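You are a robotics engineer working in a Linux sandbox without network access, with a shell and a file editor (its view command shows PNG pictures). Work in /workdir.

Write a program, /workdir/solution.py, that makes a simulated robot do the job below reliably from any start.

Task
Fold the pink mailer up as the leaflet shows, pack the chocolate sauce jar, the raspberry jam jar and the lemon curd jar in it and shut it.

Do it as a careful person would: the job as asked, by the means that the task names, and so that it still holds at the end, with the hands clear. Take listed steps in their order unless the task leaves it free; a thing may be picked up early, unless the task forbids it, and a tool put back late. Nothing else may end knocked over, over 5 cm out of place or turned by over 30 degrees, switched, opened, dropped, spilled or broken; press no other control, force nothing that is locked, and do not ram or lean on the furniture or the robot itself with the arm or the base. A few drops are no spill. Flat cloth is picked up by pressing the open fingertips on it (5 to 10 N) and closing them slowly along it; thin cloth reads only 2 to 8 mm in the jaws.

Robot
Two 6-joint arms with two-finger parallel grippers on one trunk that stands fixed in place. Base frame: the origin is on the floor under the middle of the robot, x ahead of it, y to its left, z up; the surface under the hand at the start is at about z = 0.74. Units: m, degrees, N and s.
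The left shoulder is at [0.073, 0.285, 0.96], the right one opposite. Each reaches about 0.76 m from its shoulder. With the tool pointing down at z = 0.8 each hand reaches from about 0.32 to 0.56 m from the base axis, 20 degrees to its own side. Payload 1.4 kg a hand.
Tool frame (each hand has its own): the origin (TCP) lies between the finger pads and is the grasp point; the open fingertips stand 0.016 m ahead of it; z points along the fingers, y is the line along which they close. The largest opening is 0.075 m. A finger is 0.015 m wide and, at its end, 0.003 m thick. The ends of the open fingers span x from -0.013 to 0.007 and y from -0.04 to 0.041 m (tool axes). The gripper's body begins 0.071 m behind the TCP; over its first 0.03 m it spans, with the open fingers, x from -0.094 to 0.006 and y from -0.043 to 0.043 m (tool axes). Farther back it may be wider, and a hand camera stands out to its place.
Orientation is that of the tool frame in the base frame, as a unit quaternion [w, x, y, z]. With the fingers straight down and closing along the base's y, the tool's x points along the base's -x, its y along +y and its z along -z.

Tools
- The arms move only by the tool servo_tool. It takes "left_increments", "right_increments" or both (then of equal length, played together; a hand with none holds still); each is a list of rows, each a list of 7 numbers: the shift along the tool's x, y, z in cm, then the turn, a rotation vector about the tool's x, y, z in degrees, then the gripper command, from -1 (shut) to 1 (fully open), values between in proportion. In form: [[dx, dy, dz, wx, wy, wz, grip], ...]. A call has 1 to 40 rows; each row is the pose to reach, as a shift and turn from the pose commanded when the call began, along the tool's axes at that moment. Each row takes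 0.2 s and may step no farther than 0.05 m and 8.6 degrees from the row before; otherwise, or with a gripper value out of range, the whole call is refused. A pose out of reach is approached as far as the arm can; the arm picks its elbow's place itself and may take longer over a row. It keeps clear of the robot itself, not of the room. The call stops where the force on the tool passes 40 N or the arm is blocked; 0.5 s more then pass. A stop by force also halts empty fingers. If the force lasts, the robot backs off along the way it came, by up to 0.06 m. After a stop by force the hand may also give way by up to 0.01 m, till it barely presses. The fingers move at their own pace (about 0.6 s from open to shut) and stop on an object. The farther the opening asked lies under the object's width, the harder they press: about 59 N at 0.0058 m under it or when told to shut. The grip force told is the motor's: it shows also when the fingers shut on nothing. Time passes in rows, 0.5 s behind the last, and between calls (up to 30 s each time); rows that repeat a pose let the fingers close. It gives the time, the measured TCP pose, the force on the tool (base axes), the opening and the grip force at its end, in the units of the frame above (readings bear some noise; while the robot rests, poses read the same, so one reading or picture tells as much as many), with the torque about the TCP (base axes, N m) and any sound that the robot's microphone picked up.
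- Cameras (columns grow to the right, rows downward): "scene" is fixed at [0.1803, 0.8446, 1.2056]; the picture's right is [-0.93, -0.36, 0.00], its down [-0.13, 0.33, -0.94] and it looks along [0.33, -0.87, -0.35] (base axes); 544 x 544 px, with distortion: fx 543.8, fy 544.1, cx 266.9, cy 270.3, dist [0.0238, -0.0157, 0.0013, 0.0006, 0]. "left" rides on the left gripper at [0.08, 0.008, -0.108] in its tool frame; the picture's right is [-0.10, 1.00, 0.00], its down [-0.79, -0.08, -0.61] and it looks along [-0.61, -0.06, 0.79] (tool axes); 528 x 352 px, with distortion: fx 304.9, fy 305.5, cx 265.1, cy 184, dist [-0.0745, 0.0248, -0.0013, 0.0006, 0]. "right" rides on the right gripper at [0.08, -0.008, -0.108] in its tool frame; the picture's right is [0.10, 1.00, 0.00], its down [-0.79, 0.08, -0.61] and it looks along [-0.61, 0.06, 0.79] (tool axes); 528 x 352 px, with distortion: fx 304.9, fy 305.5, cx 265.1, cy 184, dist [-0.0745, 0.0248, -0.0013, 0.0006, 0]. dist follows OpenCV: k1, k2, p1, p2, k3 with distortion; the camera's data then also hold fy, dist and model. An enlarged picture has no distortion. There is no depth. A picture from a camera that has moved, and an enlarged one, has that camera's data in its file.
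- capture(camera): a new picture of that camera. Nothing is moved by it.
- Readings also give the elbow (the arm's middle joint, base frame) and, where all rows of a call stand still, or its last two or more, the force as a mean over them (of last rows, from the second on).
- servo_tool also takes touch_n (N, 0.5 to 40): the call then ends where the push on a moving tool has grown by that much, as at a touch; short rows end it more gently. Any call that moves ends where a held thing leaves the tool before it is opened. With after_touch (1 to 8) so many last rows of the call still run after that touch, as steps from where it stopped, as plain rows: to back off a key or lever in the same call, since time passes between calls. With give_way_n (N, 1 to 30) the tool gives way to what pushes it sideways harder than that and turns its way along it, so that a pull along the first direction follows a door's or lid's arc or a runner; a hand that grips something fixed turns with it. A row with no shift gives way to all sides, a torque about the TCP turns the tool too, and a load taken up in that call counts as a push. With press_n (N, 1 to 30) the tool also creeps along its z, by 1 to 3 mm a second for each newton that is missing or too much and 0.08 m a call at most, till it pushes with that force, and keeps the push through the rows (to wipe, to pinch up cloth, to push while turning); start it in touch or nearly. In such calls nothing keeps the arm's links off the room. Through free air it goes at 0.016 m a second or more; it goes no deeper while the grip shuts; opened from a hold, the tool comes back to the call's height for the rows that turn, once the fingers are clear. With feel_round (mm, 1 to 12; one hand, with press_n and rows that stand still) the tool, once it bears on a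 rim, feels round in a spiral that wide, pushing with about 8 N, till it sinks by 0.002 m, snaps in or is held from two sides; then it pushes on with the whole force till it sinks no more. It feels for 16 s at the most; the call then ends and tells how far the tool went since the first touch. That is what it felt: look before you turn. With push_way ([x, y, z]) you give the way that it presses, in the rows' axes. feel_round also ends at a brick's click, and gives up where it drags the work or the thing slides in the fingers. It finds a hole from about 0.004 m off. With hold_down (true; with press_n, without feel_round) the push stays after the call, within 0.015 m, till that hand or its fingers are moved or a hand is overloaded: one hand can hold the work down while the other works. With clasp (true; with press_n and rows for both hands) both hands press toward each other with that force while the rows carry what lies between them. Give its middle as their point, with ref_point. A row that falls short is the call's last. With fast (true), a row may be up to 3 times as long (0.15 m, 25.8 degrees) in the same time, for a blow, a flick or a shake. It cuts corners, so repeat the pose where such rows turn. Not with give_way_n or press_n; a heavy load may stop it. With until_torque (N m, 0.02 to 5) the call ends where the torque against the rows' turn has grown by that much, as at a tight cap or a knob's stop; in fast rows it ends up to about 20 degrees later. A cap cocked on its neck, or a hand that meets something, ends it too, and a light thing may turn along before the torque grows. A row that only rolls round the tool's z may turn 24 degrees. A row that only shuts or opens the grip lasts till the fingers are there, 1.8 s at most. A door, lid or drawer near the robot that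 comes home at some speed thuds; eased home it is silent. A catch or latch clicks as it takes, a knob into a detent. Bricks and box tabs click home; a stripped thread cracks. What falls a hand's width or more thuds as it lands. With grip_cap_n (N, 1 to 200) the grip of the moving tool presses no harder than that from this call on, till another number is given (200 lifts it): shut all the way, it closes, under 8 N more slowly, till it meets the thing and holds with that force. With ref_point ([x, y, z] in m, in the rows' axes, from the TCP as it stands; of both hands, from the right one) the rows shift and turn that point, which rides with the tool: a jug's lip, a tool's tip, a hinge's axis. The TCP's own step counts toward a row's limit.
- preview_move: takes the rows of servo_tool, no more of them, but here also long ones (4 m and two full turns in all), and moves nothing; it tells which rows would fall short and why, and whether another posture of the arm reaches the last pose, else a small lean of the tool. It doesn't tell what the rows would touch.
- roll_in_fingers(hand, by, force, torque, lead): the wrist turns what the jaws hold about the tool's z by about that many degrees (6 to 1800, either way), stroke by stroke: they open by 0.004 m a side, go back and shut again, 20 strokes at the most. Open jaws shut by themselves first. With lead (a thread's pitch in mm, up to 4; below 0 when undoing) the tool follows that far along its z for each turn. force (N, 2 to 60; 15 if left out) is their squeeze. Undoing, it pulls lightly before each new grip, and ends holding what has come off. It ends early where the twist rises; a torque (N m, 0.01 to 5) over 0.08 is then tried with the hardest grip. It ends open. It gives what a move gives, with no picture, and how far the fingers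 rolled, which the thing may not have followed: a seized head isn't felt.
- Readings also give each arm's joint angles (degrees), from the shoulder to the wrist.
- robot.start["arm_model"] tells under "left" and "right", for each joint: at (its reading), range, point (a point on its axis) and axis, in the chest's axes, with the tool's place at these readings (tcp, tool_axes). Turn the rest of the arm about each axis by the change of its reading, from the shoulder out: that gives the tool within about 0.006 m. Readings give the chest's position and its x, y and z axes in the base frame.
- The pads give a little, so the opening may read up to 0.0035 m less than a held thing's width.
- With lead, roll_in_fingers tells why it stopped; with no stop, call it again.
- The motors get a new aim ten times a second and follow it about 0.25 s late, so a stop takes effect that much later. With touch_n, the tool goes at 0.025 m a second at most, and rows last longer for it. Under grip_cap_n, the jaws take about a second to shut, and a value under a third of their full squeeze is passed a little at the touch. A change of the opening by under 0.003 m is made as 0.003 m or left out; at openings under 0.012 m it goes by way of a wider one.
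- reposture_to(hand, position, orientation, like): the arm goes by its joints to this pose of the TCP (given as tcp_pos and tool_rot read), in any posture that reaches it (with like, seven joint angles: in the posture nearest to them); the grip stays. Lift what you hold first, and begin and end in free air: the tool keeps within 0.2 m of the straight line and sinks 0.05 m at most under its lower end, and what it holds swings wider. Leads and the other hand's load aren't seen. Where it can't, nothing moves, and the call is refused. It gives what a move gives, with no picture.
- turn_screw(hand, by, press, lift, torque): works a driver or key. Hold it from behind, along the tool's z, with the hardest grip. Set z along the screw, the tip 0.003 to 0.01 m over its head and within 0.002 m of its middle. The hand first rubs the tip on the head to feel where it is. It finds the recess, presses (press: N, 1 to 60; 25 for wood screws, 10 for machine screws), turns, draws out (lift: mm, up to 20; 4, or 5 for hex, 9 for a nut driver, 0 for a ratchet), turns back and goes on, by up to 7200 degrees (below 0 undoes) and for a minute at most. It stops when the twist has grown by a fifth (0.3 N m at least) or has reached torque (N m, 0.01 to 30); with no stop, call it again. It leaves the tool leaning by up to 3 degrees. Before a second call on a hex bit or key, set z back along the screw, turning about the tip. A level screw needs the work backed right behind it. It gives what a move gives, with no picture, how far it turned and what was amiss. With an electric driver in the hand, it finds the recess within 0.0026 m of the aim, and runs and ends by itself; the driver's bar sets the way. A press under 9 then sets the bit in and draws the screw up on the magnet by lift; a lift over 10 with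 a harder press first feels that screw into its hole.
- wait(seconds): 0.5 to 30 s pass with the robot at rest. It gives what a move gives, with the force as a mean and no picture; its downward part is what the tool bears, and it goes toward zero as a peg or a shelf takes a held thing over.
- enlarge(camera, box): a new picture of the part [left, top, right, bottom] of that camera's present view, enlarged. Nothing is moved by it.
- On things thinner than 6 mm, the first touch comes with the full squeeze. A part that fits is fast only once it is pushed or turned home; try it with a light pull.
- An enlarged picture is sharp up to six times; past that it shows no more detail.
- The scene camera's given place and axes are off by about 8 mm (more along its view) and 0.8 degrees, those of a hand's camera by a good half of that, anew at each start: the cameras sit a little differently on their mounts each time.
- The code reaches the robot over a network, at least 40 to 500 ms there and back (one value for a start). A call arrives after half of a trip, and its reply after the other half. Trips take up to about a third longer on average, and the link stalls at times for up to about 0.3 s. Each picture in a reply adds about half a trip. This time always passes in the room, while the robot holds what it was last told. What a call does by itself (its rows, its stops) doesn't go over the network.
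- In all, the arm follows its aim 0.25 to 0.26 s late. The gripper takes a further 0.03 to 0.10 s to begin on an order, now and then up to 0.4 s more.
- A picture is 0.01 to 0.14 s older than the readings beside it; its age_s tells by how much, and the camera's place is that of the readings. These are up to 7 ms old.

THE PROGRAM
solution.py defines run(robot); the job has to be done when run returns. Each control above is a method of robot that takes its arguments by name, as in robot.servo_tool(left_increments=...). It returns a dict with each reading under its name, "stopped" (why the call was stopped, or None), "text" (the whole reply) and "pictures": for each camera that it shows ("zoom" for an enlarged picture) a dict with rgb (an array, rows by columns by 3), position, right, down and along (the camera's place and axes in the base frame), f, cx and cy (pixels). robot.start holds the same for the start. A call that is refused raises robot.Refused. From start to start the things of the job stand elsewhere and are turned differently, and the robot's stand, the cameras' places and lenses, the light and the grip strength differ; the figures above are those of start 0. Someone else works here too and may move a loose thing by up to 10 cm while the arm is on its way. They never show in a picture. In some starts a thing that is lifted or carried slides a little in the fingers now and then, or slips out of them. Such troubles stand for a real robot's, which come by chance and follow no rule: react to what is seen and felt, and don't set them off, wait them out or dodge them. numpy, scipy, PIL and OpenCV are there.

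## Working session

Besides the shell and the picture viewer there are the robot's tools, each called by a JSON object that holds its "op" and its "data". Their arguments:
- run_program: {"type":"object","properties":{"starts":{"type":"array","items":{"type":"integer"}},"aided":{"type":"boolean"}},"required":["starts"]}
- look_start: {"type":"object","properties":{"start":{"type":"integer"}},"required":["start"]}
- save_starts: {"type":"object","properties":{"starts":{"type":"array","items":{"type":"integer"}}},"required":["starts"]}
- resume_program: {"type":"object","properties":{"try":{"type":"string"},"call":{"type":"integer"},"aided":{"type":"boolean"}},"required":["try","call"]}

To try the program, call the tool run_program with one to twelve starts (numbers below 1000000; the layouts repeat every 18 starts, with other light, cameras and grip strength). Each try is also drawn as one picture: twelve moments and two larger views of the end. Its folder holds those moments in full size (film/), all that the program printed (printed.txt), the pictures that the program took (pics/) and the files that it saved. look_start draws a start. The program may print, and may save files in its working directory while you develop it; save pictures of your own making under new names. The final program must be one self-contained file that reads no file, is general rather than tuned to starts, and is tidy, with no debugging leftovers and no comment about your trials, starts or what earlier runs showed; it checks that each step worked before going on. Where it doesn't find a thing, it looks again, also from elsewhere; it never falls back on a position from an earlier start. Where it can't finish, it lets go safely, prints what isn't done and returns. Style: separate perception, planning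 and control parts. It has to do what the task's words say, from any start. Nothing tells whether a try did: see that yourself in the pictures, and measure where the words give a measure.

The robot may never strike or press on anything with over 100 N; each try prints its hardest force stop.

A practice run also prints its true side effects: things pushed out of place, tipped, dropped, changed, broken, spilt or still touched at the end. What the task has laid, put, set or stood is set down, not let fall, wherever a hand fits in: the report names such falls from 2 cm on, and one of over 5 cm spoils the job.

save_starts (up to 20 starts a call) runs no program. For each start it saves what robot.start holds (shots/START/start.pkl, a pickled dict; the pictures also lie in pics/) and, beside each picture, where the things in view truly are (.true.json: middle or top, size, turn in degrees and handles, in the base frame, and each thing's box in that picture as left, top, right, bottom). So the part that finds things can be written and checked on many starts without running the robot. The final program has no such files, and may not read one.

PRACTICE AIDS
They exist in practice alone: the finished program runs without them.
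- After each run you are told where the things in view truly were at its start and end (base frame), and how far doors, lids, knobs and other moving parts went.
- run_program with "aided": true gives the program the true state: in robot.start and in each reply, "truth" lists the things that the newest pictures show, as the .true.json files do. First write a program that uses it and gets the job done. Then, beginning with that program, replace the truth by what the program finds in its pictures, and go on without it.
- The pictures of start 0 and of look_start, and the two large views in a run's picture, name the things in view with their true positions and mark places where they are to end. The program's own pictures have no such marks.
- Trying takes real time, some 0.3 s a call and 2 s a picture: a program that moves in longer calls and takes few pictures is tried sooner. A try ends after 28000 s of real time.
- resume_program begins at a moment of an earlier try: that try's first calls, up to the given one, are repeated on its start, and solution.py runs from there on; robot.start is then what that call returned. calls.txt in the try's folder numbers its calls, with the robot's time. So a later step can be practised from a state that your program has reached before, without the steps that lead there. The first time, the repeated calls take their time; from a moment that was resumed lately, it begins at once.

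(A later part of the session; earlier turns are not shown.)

```bash
cd /workdir && sed -n 298,332p dev/s5_job.py; cat dev/s3_plan.py
```

```text
        self.hold(-side, ON_BACK_WALL)
        self.expect({'back': 15})

        def lifted(angle, force=0):
            goal = front_pinch(side, m.but({'base': angle}), x, 86)
            return Goal(goal.pose, 0, m.vector(side, (0, *(force * polar(90 - angle)))), goal.at)
        rig.sweep(side, [lifted(a, 2) for a in np.linspace(12, 46, 4)], [lifted(a) for a in (36, 28, 20)])
        rig.withdraw(-side, 30)
        rig.move({side: [lifted(12), lifted(0, -1)]}, step=12)
        rig.let_go(side)

    def fold_back(self, side=RIGHT, top=150):
        """Hook the far end of the lid, swing it over and press the back wall down after it."""
        if self.angle('back') < 10:
            self.break_back(side)
        self.hold(-side, ON_FLAP)
        rig, m = self.rig, self.mailer.but({'base': 0})
        rest = m.angles['back']
        path = hook_path(side, m, back_goal(side, m, rest - 6), 6)
        self.travel({side: path[0]})
        rig.reach({side: path[1:]}, step=20, within=3)
        self.expect({'base': 0, 'back': sprung(145), 'lid': m.angles['lid']})
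        angles = [a for a in (*range(20, 101, 16), 104, 107, 110, 121, 132, 142, top) if a > rest]
        rig.sweep(side, [back_goal(side, m, a, ramp(a - rest, -10, 40)) for a in angles],
                  [back_goal(side, m, a) for a in (140, 125, 110, 107, 104, 100, 84, 66)], .6)
        rig.move({side: shifted(rig.arms[side].goal.pose, m.vector(side, (-45, 0, 60)))})
        rig.withdraw(-side)

    # ---- Ears and side walls ----

    def bend(self, side, name, top, lead=16):
        """Push one panel over to the top angle with the shut fingers."""
        rig, m = self.rig, self.mailer
        rest, way = m.angle(side, name), np.sign(top)
        first = push_goal(side, m, name, rest - way * lead).pose
from s2_see import *

# ----------------------------------------------------------------------------------------------
# Planning: where the work is done, and ways through free air
# ----------------------------------------------------------------------------------------------
SLANTED = Mailer((355, -30, -120))      # the right hand gets at the flat front wall here,
CREASING = Mailer((320, -20, -110))     # under the far end of the lid here,
LOCKING = Mailer((358, 45, -90))        # both hands can lean on the side walls here,
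HOME = Mailer((350, 45, -90))           # and get at everything else here
MIDDLE = Mailer((345, 0, -90))
STAND = (155, 855)                      # the robot keeps its hands out of the space behind this x and below this z
REST = ((-250, -20, 200), 60, 15)
OVERVIEWS = [((-130, -30, 235), 90, 0, -12), ((-170, 20, 245), 45, 10, 5), ((-140, 30, 230), 80, 10, -10)]
CALIBRATION_VIEWS = [((-100, 50, 110), 110, -20, -30), ((10, -30, 170), 120, 20, -15), ((-60, -40, 180), 90, 15, 10),
                     ((-220, 30, 240), 0, 25, 5), ((-100, 50, 150), -10, 20, -10), ((-90, 20, 110), -20, 0, 15)]
LOOKOUTS = [((-125, -65, 150), 85, 22, -33), ((-175, 15, 170), 15, 42, 10)]
INSIDE_VIEW = ((-115, -25, 190), 10, 12, 8)
JAR_LOOKOUTS = [[((-290, -40, 205), 90, -6, 0), ((-290, -20, 250), 90, 20, 0)],
                [((-270, 0, 250), 125, 12, 0), ((-250, 0, 250), 55, 12, 0)], [((-240, -40, 250), 160, -5, 0), OVERVIEWS[0]]]


class Skyline:
    """Height map of what stands on the table, grown by a margin."""
    CELL, ORIGIN, SHAPE, MARGIN = 5., np.array([0, -700]), (180, 280), 20

    def __init__(self, points, floor=0):
        heights = np.full(self.SHAPE, TABLE + floor, np.float32)
        heights[:int(STAND[0] / self.CELL)] = max(STAND[1] + self.MARGIN, TABLE + floor)
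        np.maximum.at(heights, self.cells(points), points[:, 2] + self.MARGIN)
        self.heights = cv2.dilate(heights, cv2.getStructuringElement(cv2.MORPH_ELLIPSE, (9, 9)))

    def cells(self, points):
        return tuple(np.clip(np.round((points[:, :2] - self.ORIGIN) / self.CELL).astype(int), 0, np.array(self.SHAPE) - 1).T)

    def lack(self, side, pose, opening, laden=False):
        """How far the hand has to rise from the pose to be above everything."""
        points = hand_points(side, pose, opening)
        if laden:
            points = np.r_[points, pose[:3, 3] + block((-16, 0, 16), (-16, 0, 16), [-GRIP_HEIGHT])]
        return (self.heights[self.cells(points)] - points[:, 2]).max()

    def route(self, side, angles, pose, opening, laden=False):
        """Poses from the joint angles to above the pose, in one arc over what lies between."""
        way = [arm_chain(side, q)[0] for q in np.linspace(angles, joints_for(side, pose)[0], 9)]
        heights = np.array([p[2, 3] for p in way])
        needed = np.pad(heights + [self.lack(side, p, opening, laden) for p in way], 1, 'edge')
        needed = np.maximum(heights, np.max([needed[:-2], needed[1:-1], needed[2:]], axis=0))
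        arc = np.minimum(np.maximum.accumulate(needed), np.maximum.accumulate(needed[::-1])[::-1])
        return [shifted(p, UP * rise) for p, rise in zip(way, arc - heights)]


def ease(side, pose, opening=0):
    """Like comfort, but also counting how far the hand keeps from the robot's stand and from the table's right end."""
    points = hand_points(side, pose, opening)
    stand = (points[:, ::2] - STAND).max(1).min()
    end = points[:, 1].min() - min(-400, pose[1, 3] - 50)
    return min(comfort(side, pose), stand / 2, end / 2)


def lookout(mailer):
    """The place, near the mailer's, about which the hands can be posed to look at it."""
    return Mailer(np.clip(mailer.place, (350, -20, -90), (380, 50, -90)))


def stations(begin, end, step):
    return np.linspace(begin, end, int(np.ceil(np.max(np.abs(np.subtract(end, begin)) / step))) + 1)


def lookup(table, key):
    return [np.interp(key, list(table), column) for column in zip(*table.values())]


def backed(pose, by):
    return nudge(pose, (0, 0, -by, 0, 0, 0))


# ----------------------------------------------------------------------------------------------
# Planning: strokes on the card
# ----------------------------------------------------------------------------------------------
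HEEL = np.array([4, 0, 16.])            # the corner of the fingertips that touches first when the hand is pitched

# Ways to hold the card down: (point, head, pitch, roll), opening, force.
ON_BACK_WALL = ((-65, 100, CARD), 45, 35, -20), 0, 14
ON_FLAP = ((-219, 0, CARD), 0, 28, 0), 70, 18

# Ways to press on the card and drag it: (x, y, head, pitch); the fingers creep on it by a share of the way.
ON_BLANK = [(*spot, *bearing) for spot in ((-200, 0), (-195, 25), (-145, 30), (-126, 86))
            for bearing in ((20, 25), (50, 25), (20, 10), (70, 10))]
IN_TRAY = [(-15, 0, 0, 15)]
DRAG_CREEP = .12

# Pushes that fold one crease: force (below 0 on the inner face), and angle -> (x, y on the panel, head, pitch, roll).
PUSHES = {
    'front': (3.5, {55: (-35, -101, 10, 15, 12), 95: (-35, -101, 10, 15, 5), 125: (-35, -106, 10, 15, 0),
                    165: (-35, -106, 10, 15, 10)}),
    'front ear': (1.3, {-22: (-141, -73, 0, 25, 15), 10: (-141, -72, 0, 32, 20), 45: (-141, -75, 0, 42, 8),
                        90: (-141, -78, 0, 42, 0), 135: (-141, -75, 0, 28, -8), 170: (-141, -71, 0, 15, -16)}),
    'back ear': (1.3, {-22: (-141, 73, 125, -27, -28), 10: (-141, 72, 125, -22, -36), 45: (-141, 75, 130, -16, -40),
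                       90: (-141, 78, 145, -9, -38), 135: (-141, 76, 152, -8, -42), 170: (-141, 72, 155, -8, -43)}),
    'lid': (-2.3, {-60: (-70, 205, 60, 25, 5), -40: (-70, 205, 60, 30, 10), -20: (-70, 205, 60, 38, 15),
                   0: (-70, 205, 60, 45, 20)}),
    'wing': (2.8, {-22: (-131, 172, 90, 0, -40), 10: (-131, 172, 90, 10, -40), 45: (-131, 172, 90, 20, -35),
                   90: (-131, 172, 90, 30, -30), 135: (-131, 172, 90, 40, -20), 170: (-131, 172, 90, 45, -10)})}

# The back wall's angle -> (flex of the lid, x, y on the card, head, pitch, roll).
BACK_STROKE = {10: (7, -70, 246, 90, 10, -42), 40: (7, -64, 246, 90, 15, -42), 70: (7, -62, 246, 90, 15, -42),
               100: (7, -62, 246, 85, 3, -42), 104: (7, -62, 238, 45, 18, -32), 107: (5, -62, 190, 15, 15, -20),
               110: (3, -62, 136, 10, 15, -18), 150: (3, -62, 136, 10, 15, -5)}

# The sum of a side flap's three angles -> (these angles, x on the card, opening, pitch, roll).
SIDE_CREASES = ('outer wall', 'wall top', 'inner wall')
SIDE_STROKE = {14: (12, 1, 1, 216, 0, 15, -45), 54: (45, 5, 4, 216, 0, 20, -45), 84: (75, 5, 4, 216, 0, 25, -40),
               117: (91, 16, 12, 216, 20, 30, -25), 152: (91, 50, 12, 216, 55, 32, -12), 187: (91, 84, 13, 216, 72, 32, 0),
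               202: (90, 85, 27, 216, 66, 32, 0), 215: (90, 87, 38, 221, 56, 32, 0), 240: (90, 88, 62, 230, 41, 32, 0),
               250: (90, 88, 72, 229, 30, 32, 0)}


def sprung(angle):
    """Where a crease comes to rest after it has been folded that far."""
    return .63 * (angle - 18 * np.sign(angle))


def drag_poses(side, mailer, place, spots):
    """Poses, from here to the place, of a hand that presses on the card where it best can, and creeps on it."""
    stops = [mailer.at(mailer.place + share * (place - mailer.place)) for share in np.linspace(-DRAG_CREEP, 1 + DRAG_CREEP, 6)]
    ways = [[m.hand(side, (x, y, CARD), head, pitch, 0, HEEL) for m in stops] for x, y, head, pitch in spots]
    return max(ways, key=lambda way: min(12, *(min(ease(side, pose), (pose[0, 3] - 210) / 2) for pose in way)))


def flip_goal(side, mailer, roll, opening, jaw, down=0, push=0, share=1., rise=0):
    """One fingertip stands by the front wall's crease; the other, rolled up about it, is at the wall's edge."""
    at = finger_tip(1, opening) + (4, 0, 0)
    pose = mailer.hand(side, (25, -50.5, CARD + rise), 0, 18, -roll, at)
    return Goal(pose, jaw, mailer.vector(side, (0, push, -down)), at * (1, -side * share, 1))


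def front_pinch(side, mailer, x, angle, radius=32, pitch=18, down=0, jaw=0):
    """A pinch on the front wall, `radius` from its crease, when the wall stands at the angle."""
    point = mailer.but({'front': angle}).point('front', (x, -56.5 - radius, 0))
    pose = mailer.hand(side, point, 0, pitch, 90 - angle - mailer.angles['base'], HEEL)
    return Goal(pose, jaw, -down * UP, HEEL + (0, 0, radius))


def push_goal(side, mailer, name, angle, load=0):
    force, stroke = PUSHES[name]
    x, y, *bearing = lookup(stroke, angle)
    return mailer.but({named(side, name): angle}).against(side, name, (x, y), *bearing, abs(force) * load, face=np.sign(force))


def back_goal(side, mailer, angle, load=0):
    flex, x, y, *bearing = lookup(BACK_STROKE, angle)
    name = 'tuck' if y > 229 else 'lid' if y > 120 else 'back'
    folded = mailer.but({'base': 0, 'back': angle, 'lid': min(flex, flex * load), 'tuck': 0})
    return folded.against(side, name, (x, y), *bearing, load * 180 / (y - 56.5))


def side_goal(side, mailer, fold, load=0):
    """The inner finger on the side flap, whose three creases together are folded that far."""
    *angles, x, jaw, pitch, roll = lookup(SIDE_STROKE, fold)
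    folded = mailer.but({part(side, name): angle for name, angle in zip(SIDE_CREASES, angles)})
    return folded.against(side, 'inner wall', (-x, 0), 90, pitch, roll, load, jaw, finger_tip(-1, jaw) + (3, 0, 0))


def hook_path(side, mailer, goal, height):
    """From beside the card to a goal under one of its panels, with the fingertip no lower than the height."""
    pose = shifted(goal.pose, UP * max(0, TABLE + height - apply(goal.pose, goal.at)[2]))
    return [Goal(shifted(pose, mailer.vector(side, shift)), goal.jaw) for shift in ((-35, 10, 55), (-38, 0, 4), (0, 0, 0))]


def ear_press(side, mailer, back, down=0, rise=0):
    """The slanted sides of the open fingers on the upper edges of both ears, which sets their walls upright."""
    _, y, z = mailer.but({'back': back, part(LEFT, 'back ear'): 90}).point(part(LEFT, 'back ear'), (-141, 106.7, 0))
    jaw = min(y + 13, OPENING)
    at = np.array([-19, -jaw / 2 - 2.5, 0])
    pose = mailer.hand(side, (-100, y, z + rise), 180, -34, 0, at)
    return Goal(pose, jaw, -down * UP, at * (1, -side * ramp(back, 90, 80), 1))


def wall_prop(side, mailer, angle, load=0):
    """The outer finger of the open hand on the outer wall, the inner one above a flap that is already curled."""
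    jaw, roll = lookup({50: (72, -45), 90: (56, -25)}, angle)
    folded = mailer.but({part(side, 'outer wall'): angle})
    return folded.against(side, 'outer wall', (-153, 0), 90, 32, roll, load, jaw, finger_tip(1, jaw) + (3, 0, 0))


def wall_clamp(side, mailer, jaw, height, pitch=47, down=0):
    """The fingers astride the doubled side wall, so aslant that the palm comes to lie on it."""
    pose = mailer.hand(side, (-98, (pitch - 32) * 2.6, height), 90, pitch, 0, HEEL)
    return Goal(pose, jaw, -down * UP, (0, 0, -71))


def tuck_pinch(side, mailer, lid, tuck, jaw=0, down=0):
    folded = mailer.but({'lid': lid, 'tuck': tuck})
    pose = folded.hand(side, folded.point('tuck', (-50, 246, 0)), 0, 35, lid + tuck, HEEL)
    return Goal(pose, jaw, mailer.vector(side, (0, *(-down * polar(90 + lid)))), (4, 0, 32))


def straddle(side, mailer, lid, tuck, push=0, down=0, wide=0):
    """One fingertip on the tuck and the other on the lid or, `wide` open, above it."""
    folded = mailer.but({'lid': lid, 'tuck': tuck})
    front, rear = folded.point('tuck', (-15, 271, -CARD / 2)), folded.point('lid', (-15, 196, -CARD / 2))
    roll = np.degrees(np.arctan2(*(rear - front)[:0:-1]))
    jaw = wide or min(norm(rear - front), OPENING)
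    at = finger_tip(-1, jaw) + (3, 0, 0)
    pose = mailer.hand(side, front, 0, 25, max(roll, np.interp(lid, (-25, 45), (14, 4))), at)
    return Goal(pose, jaw, mailer.vector(side, (0, push, -down)), at * (1, -side, 1))


def lid_press(side, mailer, lid, roll, jaw, down):
    """The rear fingertip on the lid."""
    at = finger_tip(1, jaw) + (3, 0, 0)
    pose = mailer.hand(side, mailer.but({'lid': lid}).point('lid', (-15, 196, -CARD / 2)), 0, 25, roll, at)
    return Goal(pose, jaw, -down * UP, at * (1, -side, 1))


def backstop(side, mailer, y, z):
    """The open hand behind the box, its near finger at y."""
    return mailer.hand(side, (-25, y + 22 + OPENING / 2, z), 0, 22, 0, HEEL)


# ----------------------------------------------------------------------------------------------
# Planning: jars
# ----------------------------------------------------------------------------------------------
GRIP_HEIGHT = 24.
SLOTS = [(-52, 9), (0, -9), (52, 9)]
UPRIGHT, ASLANT = (25, 30, 36), (25, 30, 36, 45)        # pitches of a hand that fit in the box, and all that are used
PARKING = np.array([(x, y) for x in range(260, 501, 10) for y in (*range(-340, -200, 10), *range(200, 411, 10))], float)


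def jar_cloud(place):
    ring = JAR_RADIUS * polar(np.arange(0, 360, 30)).T
    return np.array([(x, y, z) for x, y in ring for z in (0, JAR_HEIGHT / 2, JAR_HEIGHT)]) + (*place, TABLE)


def free_slot(slot, taken):
    """The place in the box nearest to the slot that leaves room beside the jars in it."""
    spots = np.array(block(range(-66, 67), range(-10, 11), [0]))[:, :2]
    room = np.min([np.full(len(spots), 52), *(norm(spots - other) for other in taken)], axis=0)
    return spots[np.argmax(3 * room - norm(spots - slot))]


def jar_side(place):
    return LEFT if place[1] > 0 else RIGHT


def jar_grasp(side, place, things, pitches):
    """The best pose in which to hold a jar that stands at the place among other things, and the reach left over."""
    things = cKDTree(things)

    def rated(head, pitch):
        pose = frame(hand_rotation(head, pitch), (*place, TABLE + GRIP_HEIGHT))
        room = things.query(hand_points(side, pose, OPENING), distance_upper_bound=20)[0].min()
        reach = min(ease(side, shifted(pose, rise * UP), OPENING) for rise in (0, 60))
        return min(reach, 8) + min(room, 20) / 2 - abs(head) / 45 - pitch / 10, pose, reach
    return max((rated(head, pitch) for head in range(-90, 91, 15) for pitch in pitches), key=lambda r: r[0])[1:]


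def pitch_of(pose):
    return np.degrees(np.arccos(-pose[2, 2]))


def needed_room(mailer):
    """Points of the table that the card or a low hand passes over, from now on."""
    legs = [(mailer, SLANTED, {}), (SLANTED, CREASING, {}), (CREASING, HOME, {'back': 80})]
    points = [Mailer(p, angles).cloud()[::2] for a, b, angles in legs for p in stations(a.place, b.place, (25, 25, 5))]
    hands = [(RIGHT, goal) for goal in hook_path(RIGHT, CREASING, back_goal(RIGHT, CREASING, 8), 6)]
    for side in BOTH:
        hands += [(side, goal) for goal in hook_path(side, HOME, side_goal(side, HOME, 14), 8)]
        hands += [(side, push_goal(side, HOME.but({'back': 60}), 'back ear', angle)) for angle in (-25, 10, 45)]
    points = np.concatenate(points + [hand_points(side, goal.pose, 0) for side, goal in hands])
    return cKDTree(points[points[:, 2] < TABLE + JAR_HEIGHT + 10, :2])


def handy(place):
    """Whether a jar can be taken there with a hand that fits in the box."""
    return jar_grasp(jar_side(place), place, np.zeros((1, 3)), UPRIGHT)[1] > 3


def parking_spot(place, others, room):
    """Where a jar should wait, out of the way and within easy reach."""
    spots = PARKING[np.sign(PARKING[:, 1]) == np.sign(place[1])]
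    free = np.min([room.query(spots)[0], *(norm(spots - other) - 35 for other in others)], axis=0)
    return spots[np.argmax(np.minimum(free, JAR_RADIUS + 40) - norm(spots - place) / 30)]
```

```bash
cd /workdir && cat dev/s4_ctl.py; cat dev/harness.py; cat dev/full.py; cat dev/build.py; cat dev/r.sh
```

```text
from s3_plan import *

# ----------------------------------------------------------------------------------------------
# Control
# ----------------------------------------------------------------------------------------------
TRIM_LIMIT = np.array([3, 3, 3, 8, 8, 8.])


def rep(*a, **k): pass                                                                  # DEV
class Trouble(Exception):
    """A step did not go as it should."""


def as_goals(path):
    return [goal if isinstance(goal, Goal) else Goal(goal) for goal in (path if isinstance(path, list) else [path])]


class Arm:
    """One soft arm: turns true poses and forces into commands, and readings into true poses."""

    def __init__(self, side, start):
        self.side, self.name = side, part(side).strip()
        self.offset, self.trim, self.laden, self.adrift = np.zeros(6), np.zeros(6), False, False
        self.read(start)
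        self.command, self.jaw, self.goal = self.reading, OPENING, Goal(self.reading)
        self.mount = self.nominal_mount = inverse(self.reading) @ camera_pose(start['pictures'][self.name])

    def read(self, reply):
        w, x, y, z = reply[self.name + '_tool_rot']
        self.reading = frame(Rotation.from_quat([x, y, z, w]).as_matrix(), np.array(reply[self.name + '_tcp_pos']) * 1000)
        self.opening = reply[self.name + '_gripper_width'] * 1000
        self.load = np.array(reply[self.name + '_contact_force'])

    @property
    def angles(self):
        read, asked = joints_for(self.side, self.reading)[0], joints_for(self.side, self.command)[0]
        return read + self.offset + FLEX * (gravity_torques(self.side, read) - STIFFNESS * (asked - read))

    @property
    def pose(self):
        return arm_chain(self.side, self.angles)[0]

    def miss(self, at=TIP):
        """From the tool's point to where the goal wants it."""
        return apply(self.goal.pose, at) - apply(self.pose, at)

    def aim(self, goal):
        angles = joints_for(self.side, goal.pose)[0]
        torque = joint_torques(*arm_chain(self.side, angles)[1:], apply(goal.pose, goal.at), goal.force)
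        sag = FLEX * (gravity_torques(self.side, angles) - torque)
        return arm_chain(self.side, np.clip(angles - self.offset - sag + torque / STIFFNESS + self.trim, JOINT_LOW, JOINT_HIGH))[0]

    def learn(self, gain=1.):
        """Integral action: lean further toward the goal by what is still missing."""
        missing = joints_for(self.side, self.goal.pose)[0] - self.angles
        self.trim = np.clip(self.trim + gain * missing, -TRIM_LIMIT, TRIM_LIMIT)


class Rig:
    """Both arms and their cameras."""

    def __init__(self, robot):
        self.robot, self.clicks = robot, 0
        self.arms = {side: Arm(side, robot.start) for side in (LEFT, RIGHT)}

    def move(self, paths, step=30, swing=7, hold=0, **options):
        """Take each hand through its goals, together, in rows of `step` mm and `swing` degrees."""
        paths = {side: as_goals(path) for side, path in paths.items()}
        aims = []
        for k in range(max(map(len, paths.values()))):
            aims.append({})
            for side, path in paths.items():
                arm = self.arms[side]
                arm.goal = path[min(k, len(path) - 1)]
                jaw = aims[k - 1][side][1] if k else arm.jaw
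                aims[k][side] = (arm.aim(arm.goal), jaw if arm.goal.jaw is None else arm.goal.jaw)
        rows, held = aims + aims[-1:] * hold, {side: (arm.command, arm.jaw) for side, arm in self.arms.items()}
        while rows:
            rows = self.spaced(rows, step, swing)
            done, halted = self.play(rows[:40], options)
            rows = [held | row for row in rows[done:] or rows[-1:]] if halted else rows[done:]

    def spaced(self, aims, step, swing):
        rows = [{side: (self.arms[side].command, None) for side in aims[0]}]
        for aim in aims:
            last = rows[-1]
            spans = np.array([difference(last[side][0], aim[side][0]) for side in aim])
            count = int(np.ceil(max(norm(spans[:, :3]).max() / step, norm(spans[:, 3:]).max() / swing, .5) - .02))
            rows += [{side: (between(last[side][0], pose, (i + 1) / count), jaw) for side, (pose, jaw) in aim.items()} for i in range(count)]
        return rows[1:]

    def play(self, rows, options):
        """Run one call; tells how many of its rows are done, and whether a yielding card in the jaws halted it."""
        increments = {self.arms[side].name + '_increments':
                      [[*map(float, difference(self.arms[side].command, row[side][0]) / (10, 10, 10, 1, 1, 1)),
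                        float(np.clip(2 * row[side][1] / OPENING - 1, -1, 1))] for row in rows] for side in rows[0]}
        try:
            reply = self.robot.servo_tool(**increments, **options)
        except self.robot.Refused as refusal:
            raise Trouble(f'a move was refused: {refusal}') from None
        stopped = reply['stopped'] or ''
        self.clicks += len(re.findall(r'\bclick\b', reply['text']))
        for side, arm in self.arms.items():
            arm.read(reply)
            if side in rows[0]:
                arm.command, arm.jaw = rows[-1][side]
            if stopped:
                arm.command, arm.adrift = arm.reading, True
        short = [side for side in rows[0] if not stopped and self.arms[side].name + ' hand out of reach' in reply['text']]
        for side in short:
            self.anchor(side)
        if 'left the tool' in stopped:
            laden = [self.arms[side] for side in rows[0] if self.arms[side].laden]
            if not laden:
                return int(re.search(r'row (\d+)', stopped)[1]), True
            for arm in laden:
                arm.laden = False
        if stopped or short and max(map(float, re.findall(r'short by ([\d.]+) m', reply['text'])), default=1) > .025:
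            raise Trouble(stopped or 'a pose was out of reach')
        return len(rows), False

    def anchor(self, side):
        """Command an absolute pose, after the robot has cut a move short by an unknown amount."""
        arm = self.arms[side]
        for pose in (shifted(backed(arm.reading, by), UP * by) for by in (3, 12, 30)):
            x, y, z, w = map(float, Rotation.from_matrix(pose[:3, :3]).as_quat())
            try:
                arm.read(self.robot.reposture_to(hand=arm.name, position=(pose[:3, 3] / 1000).tolist(), orientation=[w, x, y, z]))
            except self.robot.Refused:
                continue
            arm.command, arm.adrift = pose, False
            return
        arm.command = arm.reading

    def settle(self, sides, within=1.2, tries=3):
        """Work off what the joints' friction left of the way to the goals."""
        for _ in range(tries):
            late = [side for side in sides if norm(self.arms[side].miss()) > within]
            if not late:
                break
            for side in late:
                self.arms[side].learn(.9)
            self.move({side: self.arms[side].goal for side in late}, hold=1)

    def reach(self, paths, within=1.2, **options):
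        for side in paths:
            self.arms[side].trim = np.zeros(6)
        self.move(paths, hold=1, **options)
        self.settle(list(paths), within)
        if any(norm(self.arms[side].miss()) > 15 for side in paths):
            raise Trouble('a hand did not get to its place')

    def follow(self, side, goals, gain=.7, **options):
        """Go through goals one by one against a load, leaning into it as far as it takes."""
        for goal in as_goals(goals):
            self.arms[side].learn(gain)
            self.move({side: goal}, **options)

    def grip(self, side, jaw, squeeze=200):
        goal = self.arms[side].goal
        self.move({side: Goal(goal.pose, jaw, goal.force, goal.at)}, grip_cap_n=squeeze)

    def nip(self, side, jaws):
        """Close the fingers to each of the openings in turn, and part them again."""
        goal = self.arms[side].goal
        self.move({side: [Goal(goal.pose, jaw + slack, goal.force, goal.at) for jaw in jaws for slack in (0, 5)]}, grip_cap_n=200)

    def sweep(self, side, goals, back=(), gain=.7):
        """Push a panel through the goals, and let it come back gently."""
        for k, goal in enumerate(goals + goals[-1:] * 3):
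            if k > len(goals) and norm(self.arms[side].miss()) < 6:
                break
            self.follow(side, goal, gain, step=12)
            rep(side, 'sweep', 2)
        self.arms[side].trim = np.zeros(6)
        if back:
            self.move({side: back}, step=12)
            rep(side, 'sprung')

    def press(self, poses, force, jaw=0):
        """Set fingertips down at the poses and lean on them."""
        self.reach({side: Goal(shifted(pose, 8 * UP), jaw, at=HEEL) for side, pose in poses.items()}, step=20)
        self.move({side: [Goal(shifted(pose, -2 * UP), at=HEEL), Goal(pose, force=-force * UP, at=HEEL)] for side, pose in poses.items()},
                  step=5, hold=1)

    def lift_off(self, *sides, by=60):
        poses = {side: self.arms[side].pose for side in sides}
        for side in sides:
            self.arms[side].trim = np.zeros(6)
        self.move({side: [pose, shifted(pose, 8 * UP)] for side, pose in poses.items()}, step=6)
        self.move({side: shifted(pose, by * UP) for side, pose in poses.items()})

    def withdraw(self, side, by=60):
        arm = self.arms[side]
        arm.trim, pose = np.zeros(6), arm.pose
        self.move({side: [pose, backed(pose, 10)]}, step=5)
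        self.move({side: backed(pose, by)}, step=20)

    def let_go(self, side, jaw=30):
        self.grip(side, jaw)
        self.withdraw(side, 70)

    def travel(self, paths, skyline):
        """Go over the skyline to each path's first goal, and on."""
        routes = {}
        for side, path in paths.items():
            arm, goals = self.arms[side], as_goals(path)
            arm.trim = np.zeros(6)
            if arm.adrift and not arm.laden:
                self.anchor(side)
            way = skyline.route(side, arm.angles, goals[0].pose, max(arm.opening, goals[0].jaw or 0), arm.laden)
            routes[side] = [Goal(way[0])] + [Goal(pose, goals[0].jaw) for pose in way[1:]] + goals
        self.move(routes, step=45, swing=8)

    def look(self, side, reply=None):
        """What a hand's camera sees now, or saw in the reply, without the other hand."""
        arm, other = self.arms[side], self.arms[-side]
        picture = (reply or self.robot.capture(camera=arm.name))['pictures'][arm.name]
        view = View(picture, arm.pose @ arm.mount, arm.mount, arm.opening)
        for solid in hand_solids(other.opening):
            view.hide(apply(inverse(view.camera) @ other.pose, solid))
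        return view
"""Development only: counts calls, logs the truth, saves checkpoints."""
import pickle, os, re, time, traceback, sys
from s5_job import *
import s2_see, s4_ctl, s5_job
np.set_printoptions(precision=1, suppress=True, linewidth=170, legacy='1.25')
_log=None
CUR=[None]
def log(*a):
    global _log
    if _log is None: _log=open('log.txt','w',buffering=1)
    print(*a,file=_log)
def canon_name(n):
    n=n.replace('pink mailer ','').replace('lid wing','wing')
    return {'front wall':'front','back wall':'back','tuck flap':'tuck'}.get(n,n)
def abbr(n): return ''.join(w[:1] if w!='wing' else 'W' for w in n.split()) if ' ' in n else n
def short(ang):
    tray=ang.get('left wall top',0)>70 and ang.get('right wall top',0)>70
    ears=min(ang.get('left outer wall',0),ang.get('right outer wall',0))>20
    return ' '.join('%s:%.0f'%(abbr(k),v) for k,v in ang.items() if abs(v)>1.5 and not (abs(v-90)<4.5 and (tray and k.split()[-1] in('wall','top','front','back') or ears and k.endswith('ear'))))
class Spy:
    def __init__(s,robot,n=0):
        s.r=robot; s.start=robot.start; s.Refused=robot.Refused; s.n=n; s.truth={}; s.ang={}; s.job=None; s.shots=[]; s.last=robot.start; s.see(robot.start)
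        s.frame=np.eye(4); s.count=0; s.tag=''; s.scene={k:v for k,v in robot.start.get('pictures',{}).get('scene',{}).items() if k!='rgb'}
    def see(s,r):
        for t in r.get('truth',[]):
            s.truth[t['name']]=t
            if 'now' in t and t['name'].startswith('pink'): s.ang[canon_name(t['name'])]=t['now']
    def __getattr__(s,name):
        if name.startswith('__'): raise AttributeError(name)
        f=getattr(s.r,name)
        def call(**k):
            r=f(**k); s.n+=1; s.see(r)
            if 'time' in r: s.last=r
            if r.get('stopped'): log(f'#{s.n} STOP',r['stopped'][:200])
            for l in r['text'].split('\n'):
                if not any(l.startswith(x) for x in('time','left_','right_','chest','left joints','right joints','stops so','stopped','new picture','picture')) and name!='capture' and name!='enlarge': log(f'#{s.n}  >',l.replace('out of reach, approached as far as the arm can','OOR')[:170])
            return r
        return call
    def true_mailer(s):
        m=s.truth['pink mailer']; P=s.frame@on_table(m['centre'][0]*1000,m['centre'][1]*1000,m['yaw'])
        a={k:v for k,v in s.ang.items() if k in NAMES}; t=m.get('tilt',0)
        if t>2 and a.get('back',0)<32: a['base']=t; P=P@frame(position=(0,-56.5*(1-np.cos(np.radians(t))),0))
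        else: a['base']=0
        return Mailer((P[0,3],P[1,3],turn_of(P[:3,:3])[2]),a)
    def true_jars(s):
        return {n:apply(s.frame,np.array(s.truth[n]['centre'])*1000)[:2] for n in JARS if n in s.truth}
    def state(s):
        if 'pink mailer' not in s.truth: return ''
        t=s.truth['pink mailer'].get('tilt',0)
        return '(%.0f %.0f %.0f%s) '%(*s.true_mailer().place,' tilt%.0f'%t if t>1.5 else '')+short(s.ang)
def rep(side,tag='',every=1,at=TIP):
    job=CUR[0]; a=job.rig.arms[side]; s=job.rig.robot; m=job.mailer; at=np.multiply(at,(1,-side,1))
    s.count+=1
    if s.count%every: return
    f=m.pose[:3,:3].T@a.load*(-side,1,1)
    log(f'#{s.n}',tag,a.name[0],np.round(m.local(side,apply(a.pose,at))).astype(int),'miss',np.round(m.pose[:3,:3].T@a.miss(at)*(-side,1,1)).astype(int),'w%.1f/%.0f'%(a.opening,s.last[a.name+'_grasp_force']),'F',np.round(f).astype(int),s.state())
def errs(m,t):
    d={k:m.angles[k]-t.angles[k] for k in NAMES}
    for s in BOTH: d[part(s,'inner wall')]+=d.pop(part(s,'wall top'))
    return np.round(m.place-t.place,1),' '.join('%s%+.0f'%(abbr(k),v) for k,v in d.items() if abs(v)>3.5)
def checkpoint(job,tag=''):
    s=job.rig.robot; job.rig.robot=None
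    pickle.dump((job,s.truth,s.ang,s.frame,s.scene),open(f'ck_{s.n}.pkl','wb')); job.rig.robot=s
    for shot in s.shots: shot.setdefault('tag',tag); shot.setdefault('ck',s.n)
    if s.shots: pickle.dump(s.shots,open(f'shots_{s.n}.pkl','wb')); s.shots=[]
    m=job.mailer
    log(f'== CK {s.n} {tag} t={s.last.get("time")}',s.state())
    if m is not None and 'pink mailer' in s.truth: log('   error',*errs(m,s.true_mailer()))
    elif m is not None: log('   believed',m.place,short(m.angles))
    if any(w in tag for w in('room','calib','packing')): log('   jars',*(f'{n[:4]} {p}' for n,p in job.jars.items()),*(f'{n[:4]} in {p}' for n,p in job.packed.items()),'| true',*(f'{n[:4]} {p} t{s.truth[n].get("tilt",0)}' for n,p in s.true_jars().items()))
def cheat(job,what):
    s=job.rig.robot
    if 'pink mailer' not in s.truth: return
    if what=='frame':
        s.frame=np.eye(4); t=s.true_mailer(); s.frame=job.mailer.pose@inverse(t.pose); log('frame offset',job.mailer.place-t.place)
    if not s.cheating: return
    if what=='mailer':
        t=s.true_mailer(); job.mailer=Mailer(t.place,{**job.mailer.angles,**t.angles})
    if what=='jars': job.jars.update(s.true_jars())
def begin(robot,run=None,call=0,cheating=False):
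    spy=Spy(robot,call); spy.cheating=cheating
    if run is None: job=Job(spy)
    else:
        job,truth,ang,spy.frame,spy.scene=pickle.load(open(f'/workdir/runs/{run}/ck_{call}.pkl','rb')); job.rig.robot=spy
        spy.truth={**truth,**spy.truth}; spy.ang={**ang,**spy.ang}
    CUR[0]=job; job.__dict__.setdefault('packed',{}); job.__dict__.setdefault('startled',False); job.__dict__.setdefault('touched',False); job.__dict__.setdefault('onlookers',set(BOTH))
    for a in job.rig.arms.values(): a.__dict__.setdefault('adrift',False)
    look=Rig.look
    def spied(rig,side,reply=None):
        v=look(rig,side,reply); a=rig.arms[side]
        spy.shots.append(dict(n=spy.n,side=side,pic={k:getattr(v,k) for k in('rgb','focal','centre','distortion')},camera=v.camera,mount=a.mount,opening=a.opening,joints=a.angles-a.offset,
            other=rig.arms[-side].pose,believed=None if job.mailer is None else (job.mailer.place,dict(job.mailer.angles)),doubts=set(job.doubts),truth=dict(spy.truth),ang=dict(spy.ang),frame=spy.frame))
        return v
    Rig.look=spied
    for mod in (s2_see,s4_ctl,s5_job): mod.note=log; mod.rep=rep
    s5_job.checkpoint=checkpoint; s5_job.cheat=cheat
    return job
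def zoom(job,centre=(0,0,50),half=190):
    """enlarged scene picture around a point of the mailer"""
    s=job.rig.robot; p=s.scene; d=apply(job.mailer.pose,centre)/1000-np.array(p['position']); z=d@p['along']
    u,v,h=p['cx']+p['f']*(d@p['right'])/z,p['cy']+p['f']*(d@p['down'])/z,p['f']*half/1000/z
    s.enlarge(camera='scene',box=[int(max(0,u-h)),int(max(0,v-h)),int(min(543,u+h)),int(min(543,v+h))])
def load_view(s):
    p=s['pic']; return View(dict(rgb=p['rgb'],f=p['focal'][0],fy=p['focal'][1],cx=p['centre'][0],cy=p['centre'][1],dist=p['distortion']),s['camera'],s['mount'],s['opening'])
def guarded(f):
    def run(robot):
        try: f(robot)
        except Exception as e: log('FAILED',repr(e) if isinstance(e,Unfinished) else traceback.format_exc()[-700:])
    return run
STAGES=['prepare','fold_walls','turn_in_ears','fold_sides','pack','close']
def go(job,first='prepare',last='close'):
    for name in STAGES[STAGES.index(first):STAGES.index(last)+1]: getattr(job,name)()
    if last=='close': job.rest(*BOTH); checkpoint(job,'end')
import sys; sys.path.insert(0,'/workdir/dev')
from harness import *
@guarded
def run(robot):
    go(begin(robot))
"""Development only: join the parts into one file without the hooks."""
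import ast, re, sys
text=''
for name in ('s1_geom','s2_see','s3_plan','s4_ctl','s5_job'):
    s=open(f'/workdir/dev/{name}.py').read()
    s=re.sub(r'^from s\d_\w+ import \*\n+','',s)
    lines=s.split('\n'); drop=set()
    for n in ast.walk(ast.parse(s)):
        if isinstance(n,ast.Expr) and isinstance(n.value,ast.Call) and getattr(n.value.func,'id','') in('note','rep','checkpoint','cheat'):
            drop|=set(range(n.lineno-1,n.end_lineno))
    text+='\n'.join(l for k,l in enumerate(lines) if k not in drop and not l.endswith('# DEV')).rstrip()+'\n\n\n'
text=re.sub(r'\n{4,}','\n\n\n',text).rstrip()+'\n'
text=re.sub(r'([^\n])\n\n(class |def )',r'\1\n\n\n\2',text)
compile(text,'solution.py','exec')
out=sys.argv[1] if len(sys.argv)>1 else '/workdir/solution.py'
open(out,'w').write(text); print(out,text.count('\n'),'lines; longest',max(map(len,text.split('\n'))))
#!/bin/bash
# r.sh run call first [last]
cat > /workdir/solution.py <<EOT
import sys; sys.path.insert(0,'/workdir/dev')
from harness import *
@guarded
def run(robot):
    go(begin(robot,'$1',$2),'$3','${4:-close}')
EOT
```

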